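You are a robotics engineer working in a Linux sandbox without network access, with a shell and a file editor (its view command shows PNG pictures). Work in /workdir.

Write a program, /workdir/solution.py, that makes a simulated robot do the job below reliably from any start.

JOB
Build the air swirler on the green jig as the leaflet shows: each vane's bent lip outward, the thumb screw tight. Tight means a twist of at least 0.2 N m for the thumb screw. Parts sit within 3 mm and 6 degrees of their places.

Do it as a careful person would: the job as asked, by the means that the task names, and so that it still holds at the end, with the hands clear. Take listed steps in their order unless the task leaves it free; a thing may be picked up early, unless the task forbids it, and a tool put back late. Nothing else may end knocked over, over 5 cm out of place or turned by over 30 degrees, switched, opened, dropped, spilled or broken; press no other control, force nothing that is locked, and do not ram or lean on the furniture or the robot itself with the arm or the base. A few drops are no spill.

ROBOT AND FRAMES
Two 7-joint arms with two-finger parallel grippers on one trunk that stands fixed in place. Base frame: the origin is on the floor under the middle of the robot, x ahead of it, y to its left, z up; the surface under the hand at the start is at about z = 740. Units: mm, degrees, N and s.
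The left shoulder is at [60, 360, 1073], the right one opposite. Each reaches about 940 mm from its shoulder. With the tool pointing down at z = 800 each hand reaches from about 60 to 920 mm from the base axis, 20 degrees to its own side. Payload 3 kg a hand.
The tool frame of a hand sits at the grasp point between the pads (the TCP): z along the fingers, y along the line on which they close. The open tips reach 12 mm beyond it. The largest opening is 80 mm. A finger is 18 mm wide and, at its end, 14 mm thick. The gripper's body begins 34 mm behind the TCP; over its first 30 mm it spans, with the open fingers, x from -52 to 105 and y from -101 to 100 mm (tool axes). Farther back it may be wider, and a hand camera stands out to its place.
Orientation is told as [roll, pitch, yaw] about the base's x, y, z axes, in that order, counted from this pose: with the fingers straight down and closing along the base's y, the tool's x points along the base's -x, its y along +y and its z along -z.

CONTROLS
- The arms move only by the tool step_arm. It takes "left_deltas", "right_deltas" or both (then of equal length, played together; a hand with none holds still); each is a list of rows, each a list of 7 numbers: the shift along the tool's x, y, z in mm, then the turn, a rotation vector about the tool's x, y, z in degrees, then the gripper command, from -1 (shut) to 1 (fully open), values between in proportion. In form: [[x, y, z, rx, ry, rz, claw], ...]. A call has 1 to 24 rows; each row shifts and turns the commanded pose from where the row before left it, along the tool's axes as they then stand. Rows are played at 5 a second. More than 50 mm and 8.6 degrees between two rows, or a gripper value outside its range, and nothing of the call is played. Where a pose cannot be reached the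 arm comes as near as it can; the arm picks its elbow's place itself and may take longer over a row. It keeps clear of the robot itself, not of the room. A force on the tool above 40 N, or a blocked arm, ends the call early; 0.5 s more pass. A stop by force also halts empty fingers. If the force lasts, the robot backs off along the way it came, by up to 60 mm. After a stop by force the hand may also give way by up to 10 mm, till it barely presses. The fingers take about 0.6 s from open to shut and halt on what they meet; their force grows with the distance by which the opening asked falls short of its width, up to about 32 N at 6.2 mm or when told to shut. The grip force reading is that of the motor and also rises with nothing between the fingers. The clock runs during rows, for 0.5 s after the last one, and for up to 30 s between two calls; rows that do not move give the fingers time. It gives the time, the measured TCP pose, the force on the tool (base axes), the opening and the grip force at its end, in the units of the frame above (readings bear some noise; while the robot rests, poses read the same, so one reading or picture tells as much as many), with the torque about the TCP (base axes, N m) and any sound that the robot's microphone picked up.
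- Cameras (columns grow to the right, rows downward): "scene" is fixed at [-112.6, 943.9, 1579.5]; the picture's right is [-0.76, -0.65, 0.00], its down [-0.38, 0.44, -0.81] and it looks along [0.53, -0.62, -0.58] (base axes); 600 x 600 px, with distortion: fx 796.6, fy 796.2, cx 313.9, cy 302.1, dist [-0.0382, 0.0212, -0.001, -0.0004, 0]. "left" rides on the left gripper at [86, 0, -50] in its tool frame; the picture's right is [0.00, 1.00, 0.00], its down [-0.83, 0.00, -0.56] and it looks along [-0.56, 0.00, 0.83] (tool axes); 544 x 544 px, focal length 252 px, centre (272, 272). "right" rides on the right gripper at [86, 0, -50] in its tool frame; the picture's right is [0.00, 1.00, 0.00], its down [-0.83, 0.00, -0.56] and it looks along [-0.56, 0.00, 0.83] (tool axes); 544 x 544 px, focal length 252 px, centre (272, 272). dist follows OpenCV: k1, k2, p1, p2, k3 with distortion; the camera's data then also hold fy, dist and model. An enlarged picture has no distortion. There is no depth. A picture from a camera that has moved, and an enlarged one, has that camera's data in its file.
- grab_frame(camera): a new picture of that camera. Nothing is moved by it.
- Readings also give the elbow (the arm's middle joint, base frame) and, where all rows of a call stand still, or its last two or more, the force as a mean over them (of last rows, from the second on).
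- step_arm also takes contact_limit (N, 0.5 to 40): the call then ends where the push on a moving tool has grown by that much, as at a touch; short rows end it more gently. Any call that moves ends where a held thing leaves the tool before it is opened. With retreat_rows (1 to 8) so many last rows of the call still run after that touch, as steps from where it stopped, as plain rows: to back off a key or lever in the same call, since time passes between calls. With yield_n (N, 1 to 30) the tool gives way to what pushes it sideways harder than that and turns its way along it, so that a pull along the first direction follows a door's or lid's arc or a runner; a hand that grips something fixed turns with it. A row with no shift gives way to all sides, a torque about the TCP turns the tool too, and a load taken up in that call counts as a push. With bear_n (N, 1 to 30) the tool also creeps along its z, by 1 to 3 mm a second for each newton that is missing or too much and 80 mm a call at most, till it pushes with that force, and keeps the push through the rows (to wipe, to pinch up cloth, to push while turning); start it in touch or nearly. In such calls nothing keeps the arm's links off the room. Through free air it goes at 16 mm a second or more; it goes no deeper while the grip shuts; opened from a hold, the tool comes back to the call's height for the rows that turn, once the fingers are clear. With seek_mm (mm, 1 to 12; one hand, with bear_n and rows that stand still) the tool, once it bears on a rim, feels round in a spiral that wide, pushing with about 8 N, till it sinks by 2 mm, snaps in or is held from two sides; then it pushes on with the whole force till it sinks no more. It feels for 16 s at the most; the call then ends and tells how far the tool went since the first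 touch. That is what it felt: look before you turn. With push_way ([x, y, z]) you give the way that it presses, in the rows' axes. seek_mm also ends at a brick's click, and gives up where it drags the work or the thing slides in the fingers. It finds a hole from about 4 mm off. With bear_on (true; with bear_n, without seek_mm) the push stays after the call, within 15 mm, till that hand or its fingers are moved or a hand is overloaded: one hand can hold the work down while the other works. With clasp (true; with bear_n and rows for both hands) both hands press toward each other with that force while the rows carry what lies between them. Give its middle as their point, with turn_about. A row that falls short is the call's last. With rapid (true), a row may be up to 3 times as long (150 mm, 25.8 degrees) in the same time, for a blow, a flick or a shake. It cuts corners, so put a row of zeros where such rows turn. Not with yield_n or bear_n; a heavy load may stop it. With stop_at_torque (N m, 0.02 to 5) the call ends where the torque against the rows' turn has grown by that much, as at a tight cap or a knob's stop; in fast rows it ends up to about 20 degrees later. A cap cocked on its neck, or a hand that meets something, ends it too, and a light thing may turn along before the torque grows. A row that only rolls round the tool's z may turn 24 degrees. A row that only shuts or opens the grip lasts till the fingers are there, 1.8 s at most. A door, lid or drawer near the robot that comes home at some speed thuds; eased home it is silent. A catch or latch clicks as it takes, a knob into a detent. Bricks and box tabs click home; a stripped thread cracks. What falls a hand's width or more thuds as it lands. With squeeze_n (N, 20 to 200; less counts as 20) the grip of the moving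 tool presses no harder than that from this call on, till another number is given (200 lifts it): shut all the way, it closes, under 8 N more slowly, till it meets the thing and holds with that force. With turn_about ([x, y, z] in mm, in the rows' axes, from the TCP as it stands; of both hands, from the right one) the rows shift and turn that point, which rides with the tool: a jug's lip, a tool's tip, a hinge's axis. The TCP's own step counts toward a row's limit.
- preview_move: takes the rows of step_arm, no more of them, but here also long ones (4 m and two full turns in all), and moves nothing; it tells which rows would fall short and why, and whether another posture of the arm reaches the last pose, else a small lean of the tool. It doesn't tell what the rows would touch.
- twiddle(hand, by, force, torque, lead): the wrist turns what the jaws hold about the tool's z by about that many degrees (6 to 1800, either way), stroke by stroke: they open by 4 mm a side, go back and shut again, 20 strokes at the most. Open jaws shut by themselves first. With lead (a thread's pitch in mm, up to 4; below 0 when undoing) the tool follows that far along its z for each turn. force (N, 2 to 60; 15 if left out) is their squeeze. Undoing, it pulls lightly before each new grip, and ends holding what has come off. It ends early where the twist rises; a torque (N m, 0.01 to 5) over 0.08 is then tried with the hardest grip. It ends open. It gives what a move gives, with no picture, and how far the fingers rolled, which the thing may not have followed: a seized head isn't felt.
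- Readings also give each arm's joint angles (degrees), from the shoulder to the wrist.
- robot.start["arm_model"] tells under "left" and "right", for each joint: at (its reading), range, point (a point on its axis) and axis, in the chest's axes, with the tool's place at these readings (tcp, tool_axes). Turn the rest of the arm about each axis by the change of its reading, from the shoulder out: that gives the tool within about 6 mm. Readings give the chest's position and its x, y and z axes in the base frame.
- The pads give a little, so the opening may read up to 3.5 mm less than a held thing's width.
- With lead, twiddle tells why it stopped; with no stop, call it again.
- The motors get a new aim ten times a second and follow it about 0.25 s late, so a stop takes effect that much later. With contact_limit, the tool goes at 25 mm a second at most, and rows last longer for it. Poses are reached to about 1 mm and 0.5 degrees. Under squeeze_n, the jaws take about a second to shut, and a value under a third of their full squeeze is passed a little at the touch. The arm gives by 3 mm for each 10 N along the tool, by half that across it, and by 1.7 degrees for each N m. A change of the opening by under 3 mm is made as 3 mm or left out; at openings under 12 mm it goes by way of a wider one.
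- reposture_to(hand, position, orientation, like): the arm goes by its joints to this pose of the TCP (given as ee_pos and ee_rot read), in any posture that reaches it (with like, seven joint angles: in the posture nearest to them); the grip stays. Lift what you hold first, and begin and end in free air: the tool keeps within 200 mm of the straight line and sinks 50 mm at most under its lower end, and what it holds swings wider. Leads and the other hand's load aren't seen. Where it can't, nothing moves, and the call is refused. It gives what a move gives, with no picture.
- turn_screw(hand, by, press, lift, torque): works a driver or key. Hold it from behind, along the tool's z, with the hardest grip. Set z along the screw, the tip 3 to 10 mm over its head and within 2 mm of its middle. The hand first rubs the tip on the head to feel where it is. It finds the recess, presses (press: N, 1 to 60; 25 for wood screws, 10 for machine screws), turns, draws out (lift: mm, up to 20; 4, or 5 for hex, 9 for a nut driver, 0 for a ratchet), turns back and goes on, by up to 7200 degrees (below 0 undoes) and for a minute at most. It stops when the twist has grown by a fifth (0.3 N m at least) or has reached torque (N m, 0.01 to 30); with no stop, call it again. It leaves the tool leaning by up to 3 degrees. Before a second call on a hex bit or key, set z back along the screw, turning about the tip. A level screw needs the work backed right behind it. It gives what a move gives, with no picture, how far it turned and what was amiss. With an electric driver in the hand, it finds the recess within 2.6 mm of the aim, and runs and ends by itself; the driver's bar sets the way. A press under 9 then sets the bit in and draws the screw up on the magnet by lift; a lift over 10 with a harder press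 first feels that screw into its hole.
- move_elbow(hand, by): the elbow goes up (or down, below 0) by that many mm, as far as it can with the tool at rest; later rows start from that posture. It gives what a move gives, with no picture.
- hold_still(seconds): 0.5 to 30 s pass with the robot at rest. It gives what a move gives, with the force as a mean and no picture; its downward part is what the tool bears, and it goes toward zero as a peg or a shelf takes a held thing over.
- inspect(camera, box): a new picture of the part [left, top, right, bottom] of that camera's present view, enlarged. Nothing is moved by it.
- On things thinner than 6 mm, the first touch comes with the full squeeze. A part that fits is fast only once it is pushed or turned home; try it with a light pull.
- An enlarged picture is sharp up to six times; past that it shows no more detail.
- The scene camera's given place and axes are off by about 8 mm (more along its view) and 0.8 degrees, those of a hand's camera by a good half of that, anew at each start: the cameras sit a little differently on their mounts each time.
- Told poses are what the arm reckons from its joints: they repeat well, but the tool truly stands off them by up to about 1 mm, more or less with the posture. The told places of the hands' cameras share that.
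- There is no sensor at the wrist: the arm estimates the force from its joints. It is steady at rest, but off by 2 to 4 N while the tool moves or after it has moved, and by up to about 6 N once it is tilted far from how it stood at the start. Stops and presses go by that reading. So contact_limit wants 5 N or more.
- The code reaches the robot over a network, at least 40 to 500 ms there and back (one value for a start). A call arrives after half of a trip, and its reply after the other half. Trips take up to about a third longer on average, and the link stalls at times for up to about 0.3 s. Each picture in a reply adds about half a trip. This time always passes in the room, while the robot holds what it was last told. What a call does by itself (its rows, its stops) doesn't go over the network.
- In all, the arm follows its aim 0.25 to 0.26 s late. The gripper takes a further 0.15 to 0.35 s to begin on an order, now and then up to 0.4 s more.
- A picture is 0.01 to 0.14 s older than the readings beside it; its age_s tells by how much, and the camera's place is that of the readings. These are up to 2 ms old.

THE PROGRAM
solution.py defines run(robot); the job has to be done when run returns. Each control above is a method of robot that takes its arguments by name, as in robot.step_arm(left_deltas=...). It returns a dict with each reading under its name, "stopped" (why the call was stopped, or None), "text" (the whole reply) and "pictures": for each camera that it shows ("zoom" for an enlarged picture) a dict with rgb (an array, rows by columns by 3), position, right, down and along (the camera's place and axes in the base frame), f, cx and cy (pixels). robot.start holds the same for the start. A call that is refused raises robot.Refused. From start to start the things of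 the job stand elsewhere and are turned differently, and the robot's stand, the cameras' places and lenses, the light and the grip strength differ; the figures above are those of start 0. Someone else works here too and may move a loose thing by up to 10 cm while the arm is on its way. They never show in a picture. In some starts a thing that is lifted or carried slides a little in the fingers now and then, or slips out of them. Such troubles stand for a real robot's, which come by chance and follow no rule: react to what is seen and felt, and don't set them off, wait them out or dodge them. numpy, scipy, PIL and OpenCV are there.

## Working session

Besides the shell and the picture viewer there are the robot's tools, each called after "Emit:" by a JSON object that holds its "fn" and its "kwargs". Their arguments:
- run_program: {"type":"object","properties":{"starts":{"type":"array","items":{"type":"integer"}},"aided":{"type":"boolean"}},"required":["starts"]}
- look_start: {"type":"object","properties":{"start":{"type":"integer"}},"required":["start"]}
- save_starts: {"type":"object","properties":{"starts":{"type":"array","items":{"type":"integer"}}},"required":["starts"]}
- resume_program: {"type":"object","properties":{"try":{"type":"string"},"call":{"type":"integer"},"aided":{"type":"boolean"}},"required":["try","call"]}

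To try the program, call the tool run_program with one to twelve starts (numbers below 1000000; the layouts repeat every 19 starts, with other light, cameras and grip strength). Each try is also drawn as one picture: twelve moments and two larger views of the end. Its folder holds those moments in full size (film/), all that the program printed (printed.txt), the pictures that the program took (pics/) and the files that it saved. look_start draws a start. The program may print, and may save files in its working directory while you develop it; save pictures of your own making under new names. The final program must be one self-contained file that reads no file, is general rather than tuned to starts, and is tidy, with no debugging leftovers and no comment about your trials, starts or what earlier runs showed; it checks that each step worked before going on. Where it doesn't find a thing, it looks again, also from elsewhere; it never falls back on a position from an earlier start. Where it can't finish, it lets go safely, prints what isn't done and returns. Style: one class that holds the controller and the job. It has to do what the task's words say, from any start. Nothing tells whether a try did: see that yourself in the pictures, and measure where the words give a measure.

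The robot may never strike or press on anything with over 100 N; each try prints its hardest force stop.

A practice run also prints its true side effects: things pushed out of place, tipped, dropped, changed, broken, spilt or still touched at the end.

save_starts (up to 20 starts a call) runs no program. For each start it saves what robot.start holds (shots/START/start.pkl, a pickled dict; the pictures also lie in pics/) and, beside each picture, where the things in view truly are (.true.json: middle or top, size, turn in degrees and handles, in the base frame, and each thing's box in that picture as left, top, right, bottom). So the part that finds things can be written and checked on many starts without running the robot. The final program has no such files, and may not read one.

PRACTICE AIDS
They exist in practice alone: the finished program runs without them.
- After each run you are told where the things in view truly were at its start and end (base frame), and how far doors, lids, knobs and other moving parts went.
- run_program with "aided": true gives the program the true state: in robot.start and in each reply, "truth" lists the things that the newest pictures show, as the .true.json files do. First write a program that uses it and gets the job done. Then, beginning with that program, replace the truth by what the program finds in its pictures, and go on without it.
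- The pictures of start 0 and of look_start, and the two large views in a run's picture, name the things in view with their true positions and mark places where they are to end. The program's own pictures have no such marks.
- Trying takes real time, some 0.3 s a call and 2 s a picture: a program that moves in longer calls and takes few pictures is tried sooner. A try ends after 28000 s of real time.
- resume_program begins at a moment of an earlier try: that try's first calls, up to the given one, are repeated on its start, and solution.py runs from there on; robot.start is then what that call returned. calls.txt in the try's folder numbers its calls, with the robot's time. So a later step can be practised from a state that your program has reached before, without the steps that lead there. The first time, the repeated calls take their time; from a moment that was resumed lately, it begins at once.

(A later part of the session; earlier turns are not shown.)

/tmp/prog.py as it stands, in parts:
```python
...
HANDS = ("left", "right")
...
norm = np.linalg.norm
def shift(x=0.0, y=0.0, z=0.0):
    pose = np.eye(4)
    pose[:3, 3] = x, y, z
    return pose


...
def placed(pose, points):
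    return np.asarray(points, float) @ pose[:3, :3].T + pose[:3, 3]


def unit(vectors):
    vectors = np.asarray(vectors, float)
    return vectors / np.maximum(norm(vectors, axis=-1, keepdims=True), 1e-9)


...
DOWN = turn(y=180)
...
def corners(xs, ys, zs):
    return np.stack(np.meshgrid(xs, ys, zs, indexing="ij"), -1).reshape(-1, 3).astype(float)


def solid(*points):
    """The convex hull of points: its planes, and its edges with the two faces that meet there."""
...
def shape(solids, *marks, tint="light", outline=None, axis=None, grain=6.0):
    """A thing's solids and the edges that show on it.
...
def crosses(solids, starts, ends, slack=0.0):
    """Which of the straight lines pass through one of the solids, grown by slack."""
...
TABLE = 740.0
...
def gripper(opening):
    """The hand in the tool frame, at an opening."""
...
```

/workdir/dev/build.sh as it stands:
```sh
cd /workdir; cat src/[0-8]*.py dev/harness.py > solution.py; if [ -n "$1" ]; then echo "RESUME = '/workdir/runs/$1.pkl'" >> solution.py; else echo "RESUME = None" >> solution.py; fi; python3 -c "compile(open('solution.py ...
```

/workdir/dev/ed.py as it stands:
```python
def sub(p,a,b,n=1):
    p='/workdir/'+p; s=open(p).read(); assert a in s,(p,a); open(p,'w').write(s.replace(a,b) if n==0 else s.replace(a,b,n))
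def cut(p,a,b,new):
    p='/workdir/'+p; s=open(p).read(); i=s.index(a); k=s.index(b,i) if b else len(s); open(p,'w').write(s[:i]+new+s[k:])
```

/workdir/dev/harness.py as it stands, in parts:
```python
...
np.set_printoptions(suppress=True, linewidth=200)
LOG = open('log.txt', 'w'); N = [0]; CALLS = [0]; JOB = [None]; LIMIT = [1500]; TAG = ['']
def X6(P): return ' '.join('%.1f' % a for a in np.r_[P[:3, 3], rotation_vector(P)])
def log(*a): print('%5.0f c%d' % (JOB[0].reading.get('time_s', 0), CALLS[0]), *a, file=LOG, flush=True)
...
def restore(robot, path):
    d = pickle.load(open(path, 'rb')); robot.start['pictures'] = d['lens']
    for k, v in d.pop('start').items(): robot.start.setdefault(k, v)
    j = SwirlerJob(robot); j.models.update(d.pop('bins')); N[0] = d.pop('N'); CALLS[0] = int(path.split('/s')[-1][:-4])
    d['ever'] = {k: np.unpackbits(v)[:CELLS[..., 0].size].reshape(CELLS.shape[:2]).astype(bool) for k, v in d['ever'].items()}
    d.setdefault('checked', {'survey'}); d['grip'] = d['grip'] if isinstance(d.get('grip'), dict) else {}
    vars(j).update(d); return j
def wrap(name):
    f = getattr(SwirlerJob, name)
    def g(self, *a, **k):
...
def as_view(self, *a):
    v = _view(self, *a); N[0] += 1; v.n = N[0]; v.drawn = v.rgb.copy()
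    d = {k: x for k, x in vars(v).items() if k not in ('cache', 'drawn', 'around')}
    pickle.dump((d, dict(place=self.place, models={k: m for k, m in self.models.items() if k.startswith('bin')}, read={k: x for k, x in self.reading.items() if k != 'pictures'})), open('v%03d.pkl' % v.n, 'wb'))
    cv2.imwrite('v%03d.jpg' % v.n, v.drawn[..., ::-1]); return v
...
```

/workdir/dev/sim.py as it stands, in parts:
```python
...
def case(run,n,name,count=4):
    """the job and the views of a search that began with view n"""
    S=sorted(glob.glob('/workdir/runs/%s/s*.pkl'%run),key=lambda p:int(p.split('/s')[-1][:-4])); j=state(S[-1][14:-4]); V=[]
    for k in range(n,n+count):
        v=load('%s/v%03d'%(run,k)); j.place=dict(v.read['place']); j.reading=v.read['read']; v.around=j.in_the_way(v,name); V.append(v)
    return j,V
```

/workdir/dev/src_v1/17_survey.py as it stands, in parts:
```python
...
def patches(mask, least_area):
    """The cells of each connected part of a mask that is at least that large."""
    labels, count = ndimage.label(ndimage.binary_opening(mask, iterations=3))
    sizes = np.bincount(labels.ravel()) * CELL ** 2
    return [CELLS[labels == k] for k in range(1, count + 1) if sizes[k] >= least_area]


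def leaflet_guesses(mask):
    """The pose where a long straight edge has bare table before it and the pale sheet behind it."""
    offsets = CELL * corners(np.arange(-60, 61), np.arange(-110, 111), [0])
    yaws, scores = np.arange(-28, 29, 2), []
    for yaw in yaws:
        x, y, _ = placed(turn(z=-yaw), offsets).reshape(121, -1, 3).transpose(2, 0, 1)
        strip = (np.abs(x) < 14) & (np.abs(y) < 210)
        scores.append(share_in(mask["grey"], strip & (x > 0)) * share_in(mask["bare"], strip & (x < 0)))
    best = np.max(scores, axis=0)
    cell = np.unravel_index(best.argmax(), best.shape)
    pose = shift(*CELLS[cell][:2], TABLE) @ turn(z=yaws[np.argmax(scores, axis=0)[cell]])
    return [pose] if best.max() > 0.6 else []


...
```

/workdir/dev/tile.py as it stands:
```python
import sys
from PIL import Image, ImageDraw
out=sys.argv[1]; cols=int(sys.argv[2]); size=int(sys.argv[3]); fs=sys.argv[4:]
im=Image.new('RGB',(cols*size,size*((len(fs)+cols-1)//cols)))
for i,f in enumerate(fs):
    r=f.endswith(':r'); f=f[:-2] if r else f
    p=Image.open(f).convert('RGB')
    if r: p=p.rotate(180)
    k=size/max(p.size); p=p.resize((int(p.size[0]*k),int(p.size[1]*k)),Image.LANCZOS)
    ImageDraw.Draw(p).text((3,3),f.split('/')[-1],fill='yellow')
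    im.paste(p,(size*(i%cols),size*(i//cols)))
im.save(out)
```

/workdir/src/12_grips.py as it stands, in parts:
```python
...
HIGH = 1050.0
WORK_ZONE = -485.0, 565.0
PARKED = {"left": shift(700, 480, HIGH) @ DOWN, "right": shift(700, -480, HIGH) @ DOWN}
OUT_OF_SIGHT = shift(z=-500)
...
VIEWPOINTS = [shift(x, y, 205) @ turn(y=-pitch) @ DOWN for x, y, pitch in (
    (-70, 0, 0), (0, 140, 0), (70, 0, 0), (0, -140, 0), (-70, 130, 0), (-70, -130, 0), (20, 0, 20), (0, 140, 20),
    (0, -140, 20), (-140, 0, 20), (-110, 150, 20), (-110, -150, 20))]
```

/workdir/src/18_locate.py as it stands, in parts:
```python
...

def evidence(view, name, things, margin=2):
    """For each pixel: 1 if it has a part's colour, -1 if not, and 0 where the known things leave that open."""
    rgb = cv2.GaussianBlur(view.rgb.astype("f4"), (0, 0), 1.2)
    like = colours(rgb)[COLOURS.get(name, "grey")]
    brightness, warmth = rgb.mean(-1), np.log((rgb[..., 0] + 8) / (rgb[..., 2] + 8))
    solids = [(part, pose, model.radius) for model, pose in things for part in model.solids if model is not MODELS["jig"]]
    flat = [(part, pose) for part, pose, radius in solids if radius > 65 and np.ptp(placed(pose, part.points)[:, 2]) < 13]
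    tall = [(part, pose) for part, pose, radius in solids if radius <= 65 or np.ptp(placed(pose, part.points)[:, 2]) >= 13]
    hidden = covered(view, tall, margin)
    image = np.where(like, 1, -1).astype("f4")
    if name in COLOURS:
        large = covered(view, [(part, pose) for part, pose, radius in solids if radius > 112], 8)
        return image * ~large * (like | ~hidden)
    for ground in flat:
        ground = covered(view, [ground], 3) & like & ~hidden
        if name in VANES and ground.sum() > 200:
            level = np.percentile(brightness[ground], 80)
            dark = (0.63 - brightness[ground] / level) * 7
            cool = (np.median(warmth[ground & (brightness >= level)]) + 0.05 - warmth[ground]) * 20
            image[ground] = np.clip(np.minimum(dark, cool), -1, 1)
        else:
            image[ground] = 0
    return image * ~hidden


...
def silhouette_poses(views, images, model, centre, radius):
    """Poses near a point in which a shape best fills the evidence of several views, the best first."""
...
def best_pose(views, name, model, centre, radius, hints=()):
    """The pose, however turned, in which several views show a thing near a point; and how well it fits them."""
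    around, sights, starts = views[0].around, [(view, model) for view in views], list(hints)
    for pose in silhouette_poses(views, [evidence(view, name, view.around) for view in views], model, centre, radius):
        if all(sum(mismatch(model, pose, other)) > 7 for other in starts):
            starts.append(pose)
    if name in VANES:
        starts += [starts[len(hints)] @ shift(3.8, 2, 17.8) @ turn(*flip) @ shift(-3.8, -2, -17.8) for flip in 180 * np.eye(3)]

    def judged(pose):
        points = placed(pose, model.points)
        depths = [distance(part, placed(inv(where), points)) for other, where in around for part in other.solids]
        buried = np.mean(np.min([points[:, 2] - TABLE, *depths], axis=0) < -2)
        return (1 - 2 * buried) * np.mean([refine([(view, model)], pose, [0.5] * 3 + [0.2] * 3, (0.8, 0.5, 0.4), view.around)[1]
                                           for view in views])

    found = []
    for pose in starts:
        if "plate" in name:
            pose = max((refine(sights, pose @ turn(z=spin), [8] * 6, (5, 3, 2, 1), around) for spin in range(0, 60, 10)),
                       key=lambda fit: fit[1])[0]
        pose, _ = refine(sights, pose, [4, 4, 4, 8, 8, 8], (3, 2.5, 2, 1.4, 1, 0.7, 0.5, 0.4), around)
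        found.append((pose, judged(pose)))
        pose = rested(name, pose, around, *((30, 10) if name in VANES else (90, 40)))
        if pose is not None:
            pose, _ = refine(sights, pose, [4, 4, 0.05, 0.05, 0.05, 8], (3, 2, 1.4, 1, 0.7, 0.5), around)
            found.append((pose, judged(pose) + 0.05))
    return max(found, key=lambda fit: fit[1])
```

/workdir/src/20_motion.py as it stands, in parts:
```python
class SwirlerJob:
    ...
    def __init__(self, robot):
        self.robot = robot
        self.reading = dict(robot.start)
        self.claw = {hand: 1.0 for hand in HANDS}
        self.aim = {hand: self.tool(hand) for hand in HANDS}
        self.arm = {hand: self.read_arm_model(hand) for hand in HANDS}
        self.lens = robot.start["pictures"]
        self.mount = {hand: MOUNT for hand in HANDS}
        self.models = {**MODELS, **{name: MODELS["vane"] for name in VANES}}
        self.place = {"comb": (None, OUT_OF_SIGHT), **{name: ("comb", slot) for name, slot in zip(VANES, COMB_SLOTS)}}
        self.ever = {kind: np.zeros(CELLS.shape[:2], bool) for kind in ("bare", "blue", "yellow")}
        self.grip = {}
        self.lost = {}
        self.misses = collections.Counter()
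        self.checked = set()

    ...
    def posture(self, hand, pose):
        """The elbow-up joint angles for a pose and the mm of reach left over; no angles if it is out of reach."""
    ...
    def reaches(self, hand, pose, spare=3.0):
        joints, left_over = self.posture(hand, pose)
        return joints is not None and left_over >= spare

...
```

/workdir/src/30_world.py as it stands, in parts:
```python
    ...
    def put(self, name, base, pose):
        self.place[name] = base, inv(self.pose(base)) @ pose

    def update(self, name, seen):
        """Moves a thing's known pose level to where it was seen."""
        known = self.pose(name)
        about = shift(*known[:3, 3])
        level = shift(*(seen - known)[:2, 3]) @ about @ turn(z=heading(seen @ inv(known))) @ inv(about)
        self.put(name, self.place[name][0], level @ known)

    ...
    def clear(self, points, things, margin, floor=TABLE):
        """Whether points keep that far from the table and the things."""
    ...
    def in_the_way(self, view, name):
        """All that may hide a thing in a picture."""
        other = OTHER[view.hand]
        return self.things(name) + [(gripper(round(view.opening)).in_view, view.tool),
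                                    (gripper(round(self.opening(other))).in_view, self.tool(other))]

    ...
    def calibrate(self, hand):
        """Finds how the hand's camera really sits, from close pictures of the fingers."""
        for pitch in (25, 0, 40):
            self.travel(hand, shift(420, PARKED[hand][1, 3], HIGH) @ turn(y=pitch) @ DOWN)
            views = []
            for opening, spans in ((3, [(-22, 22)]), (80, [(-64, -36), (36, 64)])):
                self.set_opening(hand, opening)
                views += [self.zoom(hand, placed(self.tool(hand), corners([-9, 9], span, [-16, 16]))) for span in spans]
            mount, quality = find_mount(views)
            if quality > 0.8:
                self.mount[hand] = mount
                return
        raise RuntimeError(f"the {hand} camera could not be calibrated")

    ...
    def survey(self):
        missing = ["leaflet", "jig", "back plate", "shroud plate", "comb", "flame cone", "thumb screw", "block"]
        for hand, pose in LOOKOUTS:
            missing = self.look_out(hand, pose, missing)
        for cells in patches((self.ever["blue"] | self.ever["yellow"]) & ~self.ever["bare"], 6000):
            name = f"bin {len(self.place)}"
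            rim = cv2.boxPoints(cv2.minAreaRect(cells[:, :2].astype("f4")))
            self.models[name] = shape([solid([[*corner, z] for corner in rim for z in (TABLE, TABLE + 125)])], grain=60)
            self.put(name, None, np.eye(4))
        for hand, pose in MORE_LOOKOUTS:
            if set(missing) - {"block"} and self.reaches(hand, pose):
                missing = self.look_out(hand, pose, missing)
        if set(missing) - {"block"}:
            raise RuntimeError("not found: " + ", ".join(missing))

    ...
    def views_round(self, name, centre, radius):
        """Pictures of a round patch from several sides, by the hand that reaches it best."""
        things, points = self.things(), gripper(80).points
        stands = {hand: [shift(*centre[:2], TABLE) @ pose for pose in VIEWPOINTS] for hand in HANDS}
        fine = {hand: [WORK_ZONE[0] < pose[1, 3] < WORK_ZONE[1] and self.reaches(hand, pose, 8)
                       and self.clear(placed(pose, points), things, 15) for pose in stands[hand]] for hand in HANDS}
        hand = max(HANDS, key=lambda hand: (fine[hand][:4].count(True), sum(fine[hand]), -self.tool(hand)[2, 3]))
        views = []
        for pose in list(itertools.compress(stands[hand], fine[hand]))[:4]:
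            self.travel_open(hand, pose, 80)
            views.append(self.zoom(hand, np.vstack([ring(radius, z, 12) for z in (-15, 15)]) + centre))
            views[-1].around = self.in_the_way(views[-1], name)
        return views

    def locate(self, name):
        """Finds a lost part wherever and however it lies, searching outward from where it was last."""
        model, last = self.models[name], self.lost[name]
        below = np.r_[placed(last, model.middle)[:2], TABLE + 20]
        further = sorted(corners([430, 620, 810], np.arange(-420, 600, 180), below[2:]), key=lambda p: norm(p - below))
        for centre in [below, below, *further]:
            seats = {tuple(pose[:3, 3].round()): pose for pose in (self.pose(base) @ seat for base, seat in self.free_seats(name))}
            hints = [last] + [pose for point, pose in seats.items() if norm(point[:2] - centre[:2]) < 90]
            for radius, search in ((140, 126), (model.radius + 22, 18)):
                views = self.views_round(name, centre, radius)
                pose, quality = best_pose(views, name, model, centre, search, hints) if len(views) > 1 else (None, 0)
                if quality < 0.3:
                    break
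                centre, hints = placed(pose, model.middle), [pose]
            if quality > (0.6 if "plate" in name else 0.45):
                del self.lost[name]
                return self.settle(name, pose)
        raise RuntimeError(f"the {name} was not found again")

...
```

```bash
cd /workdir/dev; cat > e_tmp.py <<'E'
from ed import *
sub('src/12_grips.py','''WORK_ZONE = -485.0, 565.0
PARKED = {"left": shift(700, 480, HIGH) @ DOWN, "right": shift(700, -480, HIGH) @ DOWN}''','''PARKED = {"left": shift(700, 380, HIGH) @ DOWN, "right": shift(700, -380, HIGH) @ DOWN}''')
sub('src/30_world.py','shift(420, PARKED[hand][1, 3], HIGH)','shift(420, self.arm[hand].side * 440, HIGH)')
sub('src/17_survey.py','''def leaflet_guesses(''','''def slab(cells, height):
    """The smallest box on the table that holds cells."""
    rim = cv2.boxPoints(cv2.minAreaRect(cells[:, :2].astype("f4")))
    return solid([[*corner, z] for corner in rim for z in (TABLE, TABLE + height)])


def leaflet_guesses(''')
cut('src/30_world.py','''        for cells in patches((self.ever["blue"]''','''            self.put(name, None, np.eye(4))''','''        self.table = slab(max(patches(self.ever["bare"], 0), key=len), 1)
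        for cells in patches((self.ever["blue"] | self.ever["yellow"]) & ~self.ever["bare"], 6000):
            name = f"bin {len(self.place)}"
            self.models[name] = shape([slab(cells, 125)], grain=60)
''')
sub('src/20_motion.py','''        self.grip = {}
''','''        self.table = None
        self.grip = {}
''')
sub('src/20_motion.py','''        joints, left_over = self.posture(hand, pose)
        return joints''','''        """Whether the arm reaches a pose, with the hand keeping out of the unseen room beyond the table's ends."""
        across, ends = placed(pose, gripper(80).points)[:, 1], self.table.points[:, 1]
        if across.min() < ends.min() - 18 or across.max() > ends.max() + 18:
            return False
        joints, left_over = self.posture(hand, pose)
        return joints''')
sub('src/30_world.py','''        fine = {hand: [WORK_ZONE[0] < pose[1, 3] < WORK_ZONE[1] and self.reaches(hand, pose, 8)
                       and self.clear(placed(pose, points), things, 15) for pose in stands[hand]] for hand in HANDS}''','''        fine = {hand: [self.reaches(hand, pose, 8) and self.clear(placed(pose, points), things, 15) for pose in stands]
                for hand in HANDS}''')
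sub('src/30_world.py','''        stands = {hand: [shift(*centre[:2], TABLE) @ pose for pose in VIEWPOINTS] for hand in HANDS}''','''        stands = [shift(*centre[:2], TABLE) @ pose for pose in VIEWPOINTS]''')
sub('src/30_world.py','itertools.compress(stands[hand], fine[hand])','itertools.compress(stands, fine[hand])')
sub('src/30_world.py','''            views[-1].around = self.in_the_way(views[-1], name)
''','''            views[-1].around, views[-1].on_table = self.in_the_way(views[-1], name), facing(views[-1], self.table)
''')
sub('src/30_world.py','''        further = sorted(corners([430, 620, 810], np.arange(-420, 600, 180), below[2:]), key=lambda p: norm(p - below))''','''        low, high = self.table.points.min(0) + 100, self.table.points.max(0) - 100
        further = sorted(corners(np.linspace(low[0], 820, 3), np.linspace(low[1], high[1], 6), below[2:]),
                         key=lambda centre: norm(centre - below))''')
sub('src/18_locate.py','''def evidence(''','''def facing(view, part):
    """The mask of the pixels whose rays meet a solid."""
    size = len(view.rgb)
    rays = unit(corners(range(size), range(size), [view.f]) - [*view.centre, 0])
    return crosses([part], placed(view.camera, 2000 * rays), view.camera[:3, 3]).reshape(size, size).T


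def evidence(''')
sub('src/18_locate.py','''    for pose in silhouette_poses(views, [evidence(view, name, view.around) for view in views], model, centre, radius):''','''    images = [evidence(view, name, view.around) * view.on_table for view in views]
    for pose in silhouette_poses(views, images, model, centre, radius):''')
sub('dev/sim.py','''    vars(j).update(d); return j''','''    vars(j).update(d)
    if j.table is None and j.ever['bare'].any(): j.table=slab(max(patches(j.ever['bare'],0),key=len),1)
    return j''')
sub('dev/sim.py','v.around=j.in_the_way(v,name);','v.around=j.in_the_way(v,name); v.on_table=facing(v,j.table);')
sub('dev/harness.py','''    vars(j).update(d); return j''','''    vars(j).update(d)
    if j.table is None and j.ever['bare'].any(): j.table = slab(max(patches(j.ever['bare'], 0), key=len), 1)
    return j''')
sub('dev/harness.py',"('cache', 'drawn', 'around')","('cache', 'drawn', 'around', 'on_table')")
E
python3 e_tmp.py; cat l6.py | head -30; python3 l5.py 61:55 57:48 59:117 62:52
```

```text
from sim import *
for run in sorted(glob.glob('/workdir/runs/024_start*')):
    S=sorted(glob.glob(run+'/s*.pkl'),key=lambda p:int(p.split('/s')[-1][:-4])); j=state(S[1][14:-4]); out=run[-2:]
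    for name in ("shroud plate", "flame cone", "thumb screw"):
        t=time.time(); j.place['swirler']='jig',np.eye(4); a=len(list(itertools.islice(j.holds(name,LOOSE_GRIPS[name]),30))); del j.place['swirler']
        b=len(list(itertools.islice(j.holds(name,LOOSE_GRIPS[name]),30))); out+='  %s %d/%d (%.0fs)'%(name[:6],a,b,time.time()-t)
    print(out, X6(j.pose('flame cone'))[:2], X6(j.pose('thumb screw'))[:2])
print(j.posture('left',PARKED['left']),j.posture('right',PARKED['right']))
57 vane 4 v48 old 0.44 0.45  | 0.67 d  1.6   5  | 0.58 d  1.2   5 [ 530. -113.  747.] 12s
59 vane 2 v117 old 0.49 0.39  | 0.69 d 36.9 179  | 0.72 d 36.9 179 [ 634. -159.  763.] 11s
61 vane 6 v55 old 0.79 0.84  | 0.79 d  0.3   0  | 0.84 d  0.0   0 [526.  10. 744.] 14s
62 vane 5 v52 old 0.36 0.34  | 0.68 d 37.5 109  | 0.77 d 37.5 109 [ 587. -240.  773.] 10s
```

```bash
cd /workdir; sed -i 's/LIMIT = \[1500\]/LIMIT = [1900]/' dev/harness.py; sh dev/build.sh; echo "DROP[:] = [0.15, 1.5]" >> solution.py
```

```text
(no output)
```

Emit:
{"fn": "run_program", "kwargs": {"starts": [76,77,78,81,83,84,86,90,92,94,98,99]}}

```text
start 76: the program ran to its end; ended at 1339 s after 511 calls; force stops 0; side effects: none; picture: runs/026_start76/film.png
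truly, at the start (base frame, mm): back plate middle [502.0, 136.0, 773.0], turned 143.0 degrees; swirl vane middle [482.0, -108.0, 769.0], turned 25.0 degrees; swirl vane middle [497.0, -141.0, 769.0], turned 25.0 degrees; swirl vane middle [513.0, -174.0, 769.0], turned 25.0 degrees; swirl vane middle [528.0, -206.0, 769.0], turned 25.0 degrees; swirl vane middle [543.0, -239.0, 769.0], turned 25.0 degrees; swirl vane middle [559.0, -271.0, 769.0], turned 25.0 degrees; shroud plate middle [577.0, 442.0, 747.0], turned 116.0 degrees; flame cone middle [773.0, -108.0, 750.0], turned -2.0 degrees; thumb screw middle [793.0, 106.0, 754.0], turned -111.0 degrees; vane comb middle [518.0, -194.0, 745.0], turned -65.0 degrees; screw block middle [720.0, -250.0, 754.0], turned -90.0 degrees
truly, at the end (base frame, mm): back plate middle [650.0, 20.0, 785.0], turned 149.0 degrees; swirl vane middle [626.0, -13.0, 781.0], turned -81.0 degrees; swirl vane middle [674.0, 53.0, 781.0], turned 100.0 degrees; swirl vane middle [691.0, 16.0, 781.0], turned 40.0 degrees; swirl vane middle [633.0, 58.0, 781.0], turned 160.0 degrees; swirl vane middle [609.0, 25.0, 781.0], turned -140.0 degrees; swirl vane middle [667.0, -18.0, 781.0], turned -21.0 degrees; shroud plate middle [650.0, 20.0, 806.0], turned 87.0 degrees; flame cone middle [650.0, 20.0, 824.0], turned 31.0 degrees; thumb screw middle [650.0, 20.0, 826.0], turned 102.0 degrees; screw block middle [720.0, -250.0, 754.0], turned -90.0 degrees; parts bin middle [940.0, -450.0, 800.0], turned -94.0 degrees; parts bin middle [940.0, 490.0, 800.0], turned -87.0 degrees; vane comb middle [518.0, -194.0, 745.0], turned -65.0 degrees; swirler leaflet middle [941.0, 88.0, 873.0], turned -86.0 degrees
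END 1338.5

start 77: the program ran to its end; ended at 2012 s after 990 calls; force stops 0; side effects: none; picture: runs/026_start77/film.png
truly, at the start (base frame, mm): back plate middle [687.0, 299.0, 773.0], turned -76.0 degrees; swirl vane middle [548.0, -4.0, 769.0], turned -36.0 degrees; swirl vane middle [527.0, -33.0, 769.0], turned -36.0 degrees; swirl vane middle [506.0, -62.0, 769.0], turned -36.0 degrees; swirl vane middle [485.0, -91.0, 769.0], turned -36.0 degrees; swirl vane middle [464.0, -121.0, 769.0], turned -36.0 degrees; swirl vane middle [443.0, -150.0, 769.0], turned -36.0 degrees; shroud plate middle [702.0, 492.0, 747.0], turned -121.0 degrees; flame cone middle [761.0, -223.0, 750.0], turned 27.0 degrees; thumb screw middle [676.0, -84.0, 754.0], turned -96.0 degrees; screw block middle [720.0, -150.0, 754.0], turned -90.0 degrees; vane comb middle [491.0, -77.0, 745.0], turned -126.0 degrees
truly, at the end (base frame, mm): back plate middle [650.0, 120.0, 785.0], turned -90.0 degrees; swirl vane middle [682.0, 116.0, 785.0], turned 45.0 degrees; swirl vane middle [527.0, -33.0, 769.0], turned -36.0 degrees; swirl vane middle [506.0, -62.0, 769.0], turned -36.0 degrees; swirl vane middle [485.0, -91.0, 769.0], turned -36.0 degrees; swirl vane middle [674.0, 153.0, 781.0], turned 100.0 degrees; swirl vane middle [634.0, 158.0, 781.0], turned 160.0 degrees; shroud plate middle [702.0, 492.0, 747.0], turned -121.0 degrees; flame cone middle [761.0, -223.0, 750.0], turned 27.0 degrees; thumb screw middle [676.0, -84.0, 754.0], turned -96.0 degrees; vane comb middle [491.0, -77.0, 745.0], turned -126.0 degrees; screw block middle [720.0, -150.0, 754.0], turned -90.0 degrees; parts bin middle [940.0, 590.0, 800.0], turned -87.0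 degrees
CRASH KeyError('time')

start 78: the program ran to its end; ended at 1416 s after 630 calls; force stops 0; side effects: none; picture: runs/026_start78/film.png
truly, at the start (base frame, mm): back plate middle [477.0, 223.0, 773.0], turned -94.0 degrees; swirl vane middle [622.0, -71.0, 769.0], turned 0.0 degrees; swirl vane middle [622.0, -107.0, 769.0], turned 0.0 degrees; swirl vane middle [622.0, -143.0, 769.0], turned 0.0 degrees; swirl vane middle [622.0, -179.0, 769.0], turned 0.0 degrees; swirl vane middle [622.0, -215.0, 769.0], turned 0.0 degrees; swirl vane middle [622.0, -251.0, 769.0], turned 0.0 degrees; shroud plate middle [671.0, 460.0, 747.0], turned 146.0 degrees; flame cone middle [537.0, 25.0, 750.0], turned 60.0 degrees; thumb screw middle [785.0, -270.0, 754.0], turned -139.0 degrees; vane comb middle [618.0, -163.0, 745.0], turned -90.0 degrees; screw block middle [770.0, -200.0, 754.0], turned -90.0 degrees
truly, at the end (base frame, mm): back plate middle [700.0, 70.0, 785.0], turned -91.0 degrees; swirl vane middle [659.0, 74.0, 781.0], turned -140.0 degrees; swirl vane middle [683.0, 107.0, 781.0], turned 160.0 degrees; swirl vane middle [741.0, 66.0, 781.0], turned 40.0 degrees; swirl vane middle [724.0, 104.0, 781.0], turned 100.0 degrees; swirl vane middle [717.0, 32.0, 781.0], turned -21.0 degrees; swirl vane middle [676.0, 37.0, 781.0], turned -80.0 degrees; shroud plate middle [700.0, 69.0, 806.0], turned 89.0 degrees; flame cone middle [699.0, 70.0, 824.0], turned 59.0 degrees; thumb screw middle [700.0, 70.0, 826.0], turned 85.0 degrees; screw block middle [770.0, -200.0, 754.0], turned -90.0 degrees; vane comb middle [618.0, -164.0, 745.0], turned -90.0 degrees; parts bin middle [990.0, -400.0, 800.0], turned -94.0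 degrees; swirler leaflet middle [945.0, 125.0, 873.0], turned -79.0 degrees; parts bin middle [990.0, 540.0, 800.0], turned -87.0 degrees
END 1415.8

start 81: the program ran to its end; ended at 1029 s after 475 calls; force stops 0; side effects: none; picture: runs/026_start81/film.png
truly, at the start (base frame, mm): back plate middle [651.0, 219.0, 773.0], turned 165.0 degrees; swirl vane middle [592.0, -103.0, 769.0], turned 0.0 degrees; swirl vane middle [592.0, -139.0, 769.0], turned 0.0 degrees; swirl vane middle [592.0, -175.0, 769.0], turned 0.0 degrees; swirl vane middle [592.0, -211.0, 769.0], turned 0.0 degrees; swirl vane middle [592.0, -247.0, 769.0], turned 0.0 degrees; swirl vane middle [592.0, -283.0, 769.0], turned 0.0 degrees; shroud plate middle [592.0, 454.0, 747.0], turned 116.0 degrees; flame cone middle [430.0, 19.0, 750.0], turned -26.0 degrees; thumb screw middle [768.0, -294.0, 754.0], turned 139.0 degrees; vane comb middle [588.0, -196.0, 745.0], turned -90.0 degrees; screw block middle [670.0, -250.0, 754.0], turned -90.0 degrees; swirler leaflet middle [922.0, 48.0, 873.0], turned -92.0 degrees
truly, at the end (base frame, mm): back plate middle [600.0, 20.0, 785.0], turned 149.0 degrees; swirl vane middle [559.0, 24.0, 781.0], turned -140.0 degrees; swirl vane middle [617.0, -18.0, 781.0], turned -21.0 degrees; swirl vane middle [624.0, 54.0, 781.0], turned 100.0 degrees; swirl vane middle [641.0, 16.0, 781.0], turned 40.0 degrees; swirl vane middle [583.0, 58.0, 781.0], turned 160.0 degrees; swirl vane middle [576.0, -13.0, 781.0], turned -80.0 degrees; shroud plate middle [600.0, 20.0, 806.0], turned 88.0 degrees; flame cone middle [599.0, 20.0, 824.0], turned -13.0 degrees; thumb screw middle [600.0, 20.0, 826.0], turned -14.0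 degrees; screw block middle [670.0, -250.0, 754.0], turned -90.0 degrees; parts bin middle [890.0, -450.0, 800.0], turned -94.0 degrees; parts bin middle [890.0, 490.0, 800.0], turned -87.0 degrees; vane comb middle [588.0, -195.0, 745.0], turned -90.0 degrees
END 1028.8

start 83: the program ran to its end; ended at 1925 s after 900 calls; force stops 0; side effects: none; picture: runs/026_start83/film.png
truly, at the start (base frame, mm): back plate middle [537.0, 78.0, 773.0], turned 106.0 degrees; swirl vane middle [636.0, -176.0, 769.0], turned 19.0 degrees; swirl vane middle [648.0, -210.0, 769.0], turned 19.0 degrees; swirl vane middle [660.0, -244.0, 769.0], turned 19.0 degrees; swirl vane middle [672.0, -278.0, 769.0], turned 19.0 degrees; swirl vane middle [684.0, -312.0, 769.0], turned 19.0 degrees; swirl vane middle [696.0, -346.0, 769.0], turned 19.0 degrees; shroud plate middle [734.0, 400.0, 747.0], turned -131.0 degrees; flame cone middle [836.0, 64.0, 750.0], turned 25.0 degrees; thumb screw middle [538.0, -268.0, 754.0], turned 106.0 degrees; vane comb middle [663.0, -265.0, 745.0], turned -71.0 degrees; screw block middle [770.0, -250.0, 754.0], turned -90.0 degrees
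truly, at the end (base frame, mm): back plate middle [700.0, 20.0, 785.0], turned 90.0 degrees; swirl vane middle [659.0, 24.0, 781.0], turned -140.0 degrees; swirl vane middle [676.0, -14.0, 781.0], turned -80.0 degrees; swirl vane middle [683.0, 58.0, 781.0], turned 159.0 degrees; swirl vane middle [722.0, 12.0, 783.0], turned 54.0 degrees; swirl vane middle [717.0, -18.0, 781.0], turned -21.0 degrees; shroud plate middle [734.0, 400.0, 747.0], turned -131.0 degrees; flame cone middle [836.0, 64.0, 750.0], turned 25.0 degrees; thumb screw middle [538.0, -268.0, 754.0], turned 106.0 degrees; vane comb middle [664.0, -264.0, 745.0], turned -71.0 degrees; screw block middle [770.0, -250.0, 754.0], turned -90.0 degrees; parts bin middle [990.0, -450.0, 800.0], turned -94.0 degrees
CRASH KeyError('time')

start 84: the program ran to its end; ended at 1333 s after 574 calls; force stops 0; side effects: none; picture: runs/026_start84/film.png
truly, at the start (base frame, mm): back plate middle [625.0, 297.0, 773.0], turned -23.0 degrees; swirl vane middle [547.0, -88.0, 769.0], turned -35.0 degrees; swirl vane middle [526.0, -117.0, 769.0], turned -35.0 degrees; swirl vane middle [505.0, -147.0, 769.0], turned -35.0 degrees; swirl vane middle [484.0, -176.0, 769.0], turned -35.0 degrees; swirl vane middle [463.0, -206.0, 769.0], turned -35.0 degrees; swirl vane middle [443.0, -235.0, 769.0], turned -35.0 degrees; shroud plate middle [630.0, 548.0, 747.0], turned -51.0 degrees; flame cone middle [539.0, 57.0, 750.0], turned 8.0 degrees; thumb screw middle [675.0, -51.0, 754.0], turned -50.0 degrees; screw block middle [720.0, -200.0, 754.0], turned -90.0 degrees; vane comb middle [490.0, -162.0, 745.0], turned -125.0 degrees; swirler leaflet middle [908.0, 58.0, 873.0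], turned -93.0 degrees; parts bin middle [940.0, -400.0, 800.0], turned -94.0 degrees
truly, at the end (base frame, mm): back plate middle [650.0, 70.0, 785.0], turned -29.0 degrees; swirl vane middle [609.0, 73.0, 781.0], turned -138.0 degrees; swirl vane middle [668.0, 33.0, 781.0], turned -19.0 degrees; swirl vane middle [627.0, 36.0, 781.0], turned -79.0 degrees; swirl vane middle [691.0, 67.0, 781.0], turned 41.0 degrees; swirl vane middle [673.0, 104.0, 781.0], turned 101.0 degrees; shroud plate middle [650.0, 70.0, 806.0], turned -90.0 degrees; flame cone middle [650.0, 70.0, 824.0], turned 71.0 degrees; thumb screw middle [650.0, 70.0, 826.0], turned 57.0 degrees; screw block middle [720.0, -200.0, 754.0], turned -90.0 degrees; parts bin middle [940.0, -400.0, 800.0], turned -94.0 degrees; parts bin middle [940.0, 540.0, 800.0], turned -87.0 degrees; vane comb middle [490.0, -159.0, 745.0], turned -126.0 degrees; swirler leaflet middle [908.0, 58.0, 873.0], turned -93.0 degrees
END 1332.5

start 86: the program ran to its end; ended at 861 s after 414 calls; force stops 0; side effects: none; picture: runs/026_start86/film.png
truly, at the start (base frame, mm): back plate middle [538.0, 142.0, 773.0], turned 86.0 degrees; swirl vane middle [626.0, -111.0, 769.0], turned 7.0 degrees; swirl vane middle [630.0, -147.0, 769.0], turned 7.0 degrees; swirl vane middle [634.0, -182.0, 769.0], turned 7.0 degrees; swirl vane middle [638.0, -218.0, 769.0], turned 7.0 degrees; swirl vane middle [643.0, -254.0, 769.0], turned 7.0 degrees; swirl vane middle [647.0, -290.0, 769.0], turned 7.0 degrees; shroud plate middle [633.0, 385.0, 747.0], turned 23.0 degrees; flame cone middle [571.0, -6.0, 750.0], turned -75.0 degrees; thumb screw middle [696.0, -403.0, 754.0], turned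 147.0 degrees; vane comb middle [633.0, -203.0, 745.0], turned -83.0 degrees; screw block middle [770.0, -250.0, 754.0], turned -90.0 degrees
truly, at the end (base frame, mm): back plate middle [700.0, 20.0, 785.0], turned 90.0 degrees; swirl vane middle [659.0, 23.0, 781.0], turned -139.0 degrees; swirl vane middle [723.0, 54.0, 781.0], turned 101.0 degrees; swirl vane middle [677.0, -14.0, 781.0], turned -79.0 degrees; swirl vane middle [741.0, 17.0, 781.0], turned 41.0 degrees; swirl vane middle [682.0, 57.0, 781.0], turned 161.0 degrees; swirl vane middle [718.0, -17.0, 781.0], turned -19.0 degrees; shroud plate middle [700.0, 20.0, 806.0], turned -29.0 degrees; flame cone middle [700.0, 20.0, 824.0], turned -44.0 degrees; thumb screw middle [700.0, 20.0, 826.0], turned 109.0 degrees; screw block middle [770.0, -250.0, 754.0], turned -90.0 degrees; vane comb middle [633.0, -204.0, 745.0], turned -83.0 degrees; parts bin middle [990.0, -450.0, 800.0], turned -94.0 degrees; parts bin middle [990.0, 490.0, 800.0], turned -87.0 degrees
END 861.2

start 90: the program ran to its end; ended at 807 s after 329 calls; force stops 0; side effects: none; picture: runs/026_start90/film.png
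truly, at the start (base frame, mm): back plate middle [536.0, 267.0, 773.0], turned -158.0 degrees; swirl vane middle [484.0, -88.0, 769.0], turned 1.0 degrees; swirl vane middle [485.0, -124.0, 769.0], turned 1.0 degrees; swirl vane middle [485.0, -160.0, 769.0], turned 1.0 degrees; swirl vane middle [485.0, -196.0, 769.0], turned 1.0 degrees; swirl vane middle [486.0, -232.0, 769.0], turned 1.0 degrees; swirl vane middle [486.0, -268.0, 769.0], turned 1.0 degrees; shroud plate middle [649.0, 476.0, 747.0], turned 152.0 degrees; flame cone middle [744.0, -202.0, 750.0], turned 158.0 degrees; thumb screw middle [593.0, -354.0, 754.0], turned -3.0 degrees; screw block middle [670.0, -200.0, 754.0], turned -90.0 degrees; vane comb middle [482.0, -181.0, 745.0], turned -89.0 degrees; swirler leaflet middle [909.0, 151.0, 873.0], turned -91.0 degrees; parts bin middle [890.0, -400.0, 800.0], turned -94.0 degrees
truly, at the end (base frame, mm): back plate middle [600.0, 70.0, 785.0], turned -151.0 degrees; swirl vane middle [559.0, 74.0, 781.0], turned -140.0 degrees; swirl vane middle [617.0, 32.0, 781.0], turned -20.0 degrees; swirl vane middle [576.0, 36.0, 781.0], turned -80.0 degrees; swirl vane middle [624.0, 104.0, 781.0], turned 100.0 degrees; swirl vane middle [642.0, 65.0, 781.0], turned 40.0 degrees; swirl vane middle [583.0, 107.0, 781.0], turned 160.0 degrees; shroud plate middle [600.0, 69.0, 806.0], turned 89.0 degrees; flame cone middle [600.0, 69.0, 824.0], turned 173.0 degrees; thumb screw middle [600.0, 70.0, 826.0], turned 69.0 degrees; parts bin middle [890.0, -400.0, 800.0], turned -94.0 degrees; screw block middle [670.0, -200.0, 754.0], turned -90.0 degrees; parts bin middle [890.0, 540.0, 800.0], turned -87.0 degrees; swirler leaflet middle [909.0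, 151.0, 873.0], turned -91.0 degrees; vane comb middle [482.0, -181.0, 745.0], turned -89.0 degrees
END 806.6

start 92: the program ran to its end; ended at 863 s after 407 calls; force stops 0; side effects: none; picture: runs/026_start92/film.png
truly, at the start (base frame, mm): back plate middle [619.0, 318.0, 773.0], turned 39.0 degrees; swirl vane middle [528.0, 28.0, 769.0], turned 38.0 degrees; swirl vane middle [550.0, -1.0, 769.0], turned 38.0 degrees; swirl vane middle [572.0, -29.0, 769.0], turned 38.0 degrees; swirl vane middle [594.0, -58.0, 769.0], turned 38.0 degrees; swirl vane middle [616.0, -86.0, 769.0], turned 38.0 degrees; swirl vane middle [638.0, -115.0, 769.0], turned 38.0 degrees; shroud plate middle [647.0, 537.0, 747.0], turned 137.0 degrees; flame cone middle [604.0, 168.0, 750.0], turned 20.0 degrees; thumb screw middle [619.0, -276.0, 754.0], turned 65.0 degrees; vane comb middle [582.0, -48.0, 745.0], turned -52.0 degrees; screw block middle [770.0, -200.0, 754.0], turned -90.0 degrees
truly, at the end (base frame, mm): back plate middle [700.0, 69.0, 785.0], turned 30.0 degrees; swirl vane middle [676.0, 36.0, 781.0], turned -79.0 degrees; swirl vane middle [723.0, 103.0, 781.0], turned 100.0 degrees; swirl vane middle [682.0, 107.0, 781.0], turned 161.0 degrees; swirl vane middle [741.0, 66.0, 781.0], turned 41.0 degrees; swirl vane middle [717.0, 32.0, 781.0], turned -20.0 degrees; swirl vane middle [659.0, 73.0, 781.0], turned -139.0 degrees; shroud plate middle [700.0, 70.0, 806.0], turned 90.0 degrees; flame cone middle [700.0, 69.0, 824.0], turned 4.0 degrees; thumb screw middle [700.0, 69.0, 826.0], turned 110.0 degrees; screw block middle [770.0, -200.0, 754.0], turned -90.0 degrees; parts bin middle [990.0, -400.0, 800.0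], turned -94.0 degrees; parts bin middle [990.0, 540.0, 800.0], turned -87.0 degrees; swirler leaflet middle [926.0, 82.0, 873.0], turned -72.0 degrees
END 862.8

start 94: the program ran to its end; ended at 1136 s after 552 calls; force stops 0; side effects: none; picture: runs/026_start94/film.png
truly, at the start (base frame, mm): back plate middle [502.0, 157.0, 773.0], turned 45.0 degrees; swirl vane middle [580.0, 1.0, 769.0], turned -30.0 degrees; swirl vane middle [562.0, -30.0, 769.0], turned -30.0 degrees; swirl vane middle [544.0, -61.0, 769.0], turned -30.0 degrees; swirl vane middle [526.0, -92.0, 769.0], turned -30.0 degrees; swirl vane middle [507.0, -124.0, 769.0], turned -30.0 degrees; swirl vane middle [489.0, -155.0, 769.0], turned -30.0 degrees; shroud plate middle [655.0, 420.0, 747.0], turned -147.0 degrees; flame cone middle [832.0, 79.0, 750.0], turned -71.0 degrees; thumb screw middle [794.0, -39.0, 754.0], turned -171.0 degrees; vane comb middle [530.0, -78.0, 745.0], turned -120.0 degrees; screw block middle [770.0, -150.0, 754.0], turned -90.0 degrees
truly, at the end (base frame, mm): back plate middle [700.0, 120.0, 785.0], turned 30.0 degrees; swirl vane middle [659.0, 123.0, 781.0], turned -139.0 degrees; swirl vane middle [718.0, 82.0, 781.0], turned -19.0 degrees; swirl vane middle [676.0, 86.0, 781.0], turned -79.0 degrees; swirl vane middle [724.0, 153.0, 781.0], turned 101.0 degrees; swirl vane middle [683.0, 157.0, 781.0], turned 161.0 degrees; swirl vane middle [742.0, 116.0, 781.0], turned 41.0 degrees; shroud plate middle [700.0, 119.0, 806.0], turned -150.0 degrees; flame cone middle [700.0, 120.0, 824.0], turned 4.0 degrees; thumb screw middle [700.0, 120.0, 826.0], turned 159.0 degrees; screw block middle [770.0, -150.0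, 754.0], turned -90.0 degrees; parts bin middle [990.0, -350.0, 800.0], turned -94.0 degrees
END 1136.1

start 98: the program ran to its end; ended at 726 s after 328 calls; force stops 0; side effects: none; picture: runs/026_start98/film.png
truly, at the start (base frame, mm): back plate middle [744.0, 212.0, 773.0], turned -78.0 degrees; swirl vane middle [653.0, -132.0, 769.0], turned 16.0 degrees; swirl vane middle [663.0, -167.0, 769.0], turned 16.0 degrees; swirl vane middle [673.0, -202.0, 769.0], turned 16.0 degrees; swirl vane middle [683.0, -236.0, 769.0], turned 16.0 degrees; swirl vane middle [693.0, -271.0, 769.0], turned 16.0 degrees; swirl vane middle [703.0, -305.0, 769.0], turned 16.0 degrees; shroud plate middle [781.0, 438.0, 747.0], turned 48.0 degrees; flame cone middle [610.0, 64.0, 750.0], turned 116.0 degrees; thumb screw middle [676.0, -56.0, 754.0], turned 92.0 degrees; vane comb middle [675.0, -223.0, 745.0], turned -74.0 degrees; screw block middle [820.0, -250.0, 754.0], turned -90.0 degrees
truly, at the end (base frame, mm): back plate middle [750.0, 20.0, 785.0], turned -90.0 degrees; swirl vane middle [773.0, 53.0, 781.0], turned 101.0 degrees; swirl vane middle [709.0, 23.0, 781.0], turned -139.0 degrees; swirl vane middle [726.0, -14.0, 781.0], turned -79.0 degrees; swirl vane middle [767.0, -18.0, 781.0], turned -20.0 degrees; swirl vane middle [732.0, 57.0, 781.0], turned 160.0 degrees; swirl vane middle [791.0, 16.0, 781.0], turned 40.0 degrees; shroud plate middle [750.0, 20.0, 806.0], turned 29.0 degrees; flame cone middle [750.0, 19.0, 824.0], turned 100.0 degrees; thumb screw middle [750.0, 20.0, 826.0], turned 111.0 degrees; vane comb middle [675.0, -223.0, 745.0], turned -74.0 degrees; screw block middle [820.0, -250.0, 754.0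], turned -90.0 degrees
END 725.8

start 99: the program ran to its end; ended at 1978 s after 873 calls; force stops 0; side effects: none; picture: runs/026_start99/film.png
truly, at the start (base frame, mm): back plate middle [594.0, 153.0, 773.0], turned 92.0 degrees; swirl vane middle [725.0, -65.0, 769.0], turned -8.0 degrees; swirl vane middle [720.0, -100.0, 769.0], turned -8.0 degrees; swirl vane middle [715.0, -136.0, 769.0], turned -8.0 degrees; swirl vane middle [710.0, -172.0, 769.0], turned -8.0 degrees; swirl vane middle [705.0, -207.0, 769.0], turned -8.0 degrees; swirl vane middle [699.0, -243.0, 769.0], turned -8.0 degrees; shroud plate middle [829.0, 415.0, 747.0], turned -124.0 degrees; flame cone middle [833.0, 243.0, 750.0], turned -128.0 degrees; thumb screw middle [910.0, -128.0, 754.0], turned -30.0 degrees; vane comb middle [708.0, -156.0, 745.0], turned -98.0 degrees; screw block middle [870.0, -200.0, 754.0], turned -90.0 degrees
truly, at the end (base frame, mm): back plate middle [800.0, 70.0, 785.0], turned 89.0 degrees; swirl vane middle [784.0, 107.0, 781.0], turned 160.0 degrees; swirl vane middle [841.0, 66.0, 781.0], turned 40.0 degrees; swirl vane middle [759.0, 74.0, 781.0], turned -140.0 degrees; swirl vane middle [817.0, 32.0, 781.0], turned -20.0 degrees; swirl vane middle [776.0, 36.0, 781.0], turned -80.0 degrees; swirl vane middle [824.0, 103.0, 781.0], turned 100.0 degrees; shroud plate middle [800.0, 69.0, 806.0], turned -91.0 degrees; flame cone middle [800.0, 70.0, 824.0], turned -143.0 degrees; thumb screw middle [800.0, 70.0, 826.0], turned 91.0 degrees; vane comb middle [711.0, -157.0, 745.0], turned -101.0 degrees; screw block middle [870.0, -200.0, 754.0], turned -90.0 degrees
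END 1978.3
```

```bash
cd /workdir/runs; cat > ../dev/sum.sh <<'E'
for d in "$@"; do echo "== $d"; grep -E "^ +[0-9]+ c" $d/log.txt | grep -E "DROPPED|SETBACK|> drag|> unseat|> move_away|> show|> find_comb|joints" | grep -v "slipped out" | cut -c1-90 | awk '{k=$3" "$4" "$5" "$6" "$7; if (k==p) {n++} else {if (n) printf "(+%d) ", n; n=0; $1=""; printf "%s;", $0}; p=k} END {print ""}' | sed -E 's/ h-?[0-9]+ l[0-9]+>/>/g; s/joints \[[^]]*\]/joints/g; s/SETBACK the /!/g; s/DROPPED/DROP/g' | cut -c1-900; done
E
sh ../dev/sum.sh 026_start*; grep -c "slipped out" 026_start*/log.txt | tr '\n' ' '
```

```text
== 026_start76
 c183 DROP vane 3 <689 10 823>; c253 > drag vane 3; c387 DROP flame cone <712 -44 858>;
== 026_start77
 c111 DROP vane 1 <689 112 824>; c333 !vane 1 was not found again;(+1)  c748 joints; c761 !vane 1 was not found again;
== 026_start78
 c133 DROP vane 4 <693 13 887>; c224 DROP vane 5 <673 41 825>; c317 DROP vane 6 <657 -40 823>; c363 DROP vane 6 <575 -64 864>; c456 DROP vane 6 <655 -48 824>;
== 026_start81
 c50 !back plate is not where it was; c132 DROP vane 6 <588 43 882>; c333 !thumb screw is not where it was; c379 DROP thumb screw <554 -3 886>;
== 026_start83
 c71 > find_comb; c76 !comb had been moved; c105 DROP vane 2 <652 -151 824>; c136 DROP vane 2 <629 -98 915>; c395 DROP vane 4 <671 -207 885>; c473 joints; c502 DROP vane 4 <737 9 872>; c639 joints; c704 !vane 4 was not found again;
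== 026_start84
 c54 DROP back plate <629 260 821>; c195 DROP vane 3 <540 -84 825>; c243 DROP vane 3 <489 -20 892>; c352 DROP shroud plate <630 549 859>; c498 DROP thumb screw <626 60 887>;
== 026_start86
 c142 DROP vane 2 <663 -36 823>; c299 DROP shroud plate <648 303 854>;
== 026_start90
 c256 DROP thumb screw <596 -314 784>;
== 026_start92
 c83 DROP vane 6 <659 71 823>; c286 DROP shroud plate <670 325 861>;
== 026_start94
 c49 > move_away flame cone; c110 DROP vane 6 <517 -102 863>; c133 !vane 6 is out of the right hand's reach; c200 DROP vane 6 <612 -23 862>; c221 joints; c403 !fingers did not get hold of the shroud plate; c478 DROP thumb screw <700 -24 792>;
== 026_start98
 c45 > move_away thumb screw; c227 DROP shroud plate <760 146 854>;
== 026_start99
 c68 > find_comb; c76 !comb had been moved; c130 DROP vane 1 <750 -22 882>; c160 !fingers did not get hold of the vane 1; c233 DROP vane 1 <726 -67 812>; c303 DROP vane 1 <728 -67 811>; c350 joints; c364 joints; c394 DROP vane 1 <738 -51 881>; c603 joints; c612 DROP vane 4 <726 -140 835>; c788 DROP thumb screw <607 14 885>; c816 DROP thumb screw <560 -1 782>;
026_start76/log.txt:14 026_start77/log.txt:2 026_start78/log.txt:11 026_start81/log.txt:5 026_start83/log.txt:18 026_start84/log.txt:20 026_start86/log.txt:5 026_start90/log.txt:3 026_start92/log.txt:5 026_start94/log.txt:7 026_start98/log.txt:3 026_start99/log.txt:21 
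```

```bash
cd /workdir/runs; grep best 026_start77/log.txt | head -5| cut -c1-120;  grep best 026_start83/log.txt | awk '{n=substr($2,2)+0} n>502' | head -5| cut -c1-120; grep -c "SETBACK.*slipped" 026_start*/log.txt | tr '\n' ' '; echo; grep -c DROPPED 026_start*/log.txt | tr '\n' ' '
```

```text
  207 c121   best v36 vane 1 q0.34 [677.4 116.5 783.1] 679.4 126.5 767.7 15.5 17.6 -129.7
  223 c129   best v40 vane 1 q0.30 [676.3 117.3 786.2] 679.0 115.3 768.1 3.6 -14.5 39.5
  239 c137   best v44 vane 1 q0.39 [675.4 121.4 787.9] 676.3 121.3 769.5 11.8 -9.9 49.1
  256 c145   best v48 vane 1 q0.38 [676.7 119.3 786.1] 679.8 119.0 768.0 8.6 -16.7 44.5
  272 c153   best v52 vane 1 q0.37 [672.  123.3 781.2] 680.5 118.8 797.0 -105.4 135.4 45.1
 1069 c513   best v129 vane 4 q0.30 [825.9  17.5 847.5] 827.1 -0.3 852.3 -71.3 68.4 61.0
 1085 c521   best v133 vane 4 q0.21 [872.3  13.8 843.6] 871.7 3.6 828.3 -13.4 17.3 67.5
 1103 c529   best v137 vane 4 q0.19 [830.2  18.5 844.4] 826.9 2.1 852.1 -69.1 79.3 43.5
 1126 c539   best v141 vane 4 q0.11 [701.9  -0.8 841.8] 687.1 -10.0 835.9 -94.8 -32.8 -105.5
 1145 c548   best v145 vane 4 q0.10 [738.1  14.5 859.1] 737.8 10.5 841.2 1.1 -3.1 39.5
026_start76/log.txt:5 026_start77/log.txt:1 026_start78/log.txt:5 026_start81/log.txt:2 026_start83/log.txt:7 026_start84/log.txt:7 026_start86/log.txt:2 026_start90/log.txt:1 026_start92/log.txt:2 026_start94/log.txt:3 026_start98/log.txt:1 026_start99/log.txt:9 
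026_start76/log.txt:2 026_start77/log.txt:1 026_start78/log.txt:5 026_start81/log.txt:2 026_start83/log.txt:4 026_start84/log.txt:5 026_start86/log.txt:2 026_start90/log.txt:1 026_start92/log.txt:2 026_start94/log.txt:3 026_start98/log.txt:1 026_start99/log.txt:7 
```

```bash
cd /workdir/runs; python3 ../dev/tile.py ../pics/a.png 4 450 026_start77/v04[0-3].jpg 026_start83/v129.jpg 026_start83/v13[0-2].jpg
```

```text
(no output)
```

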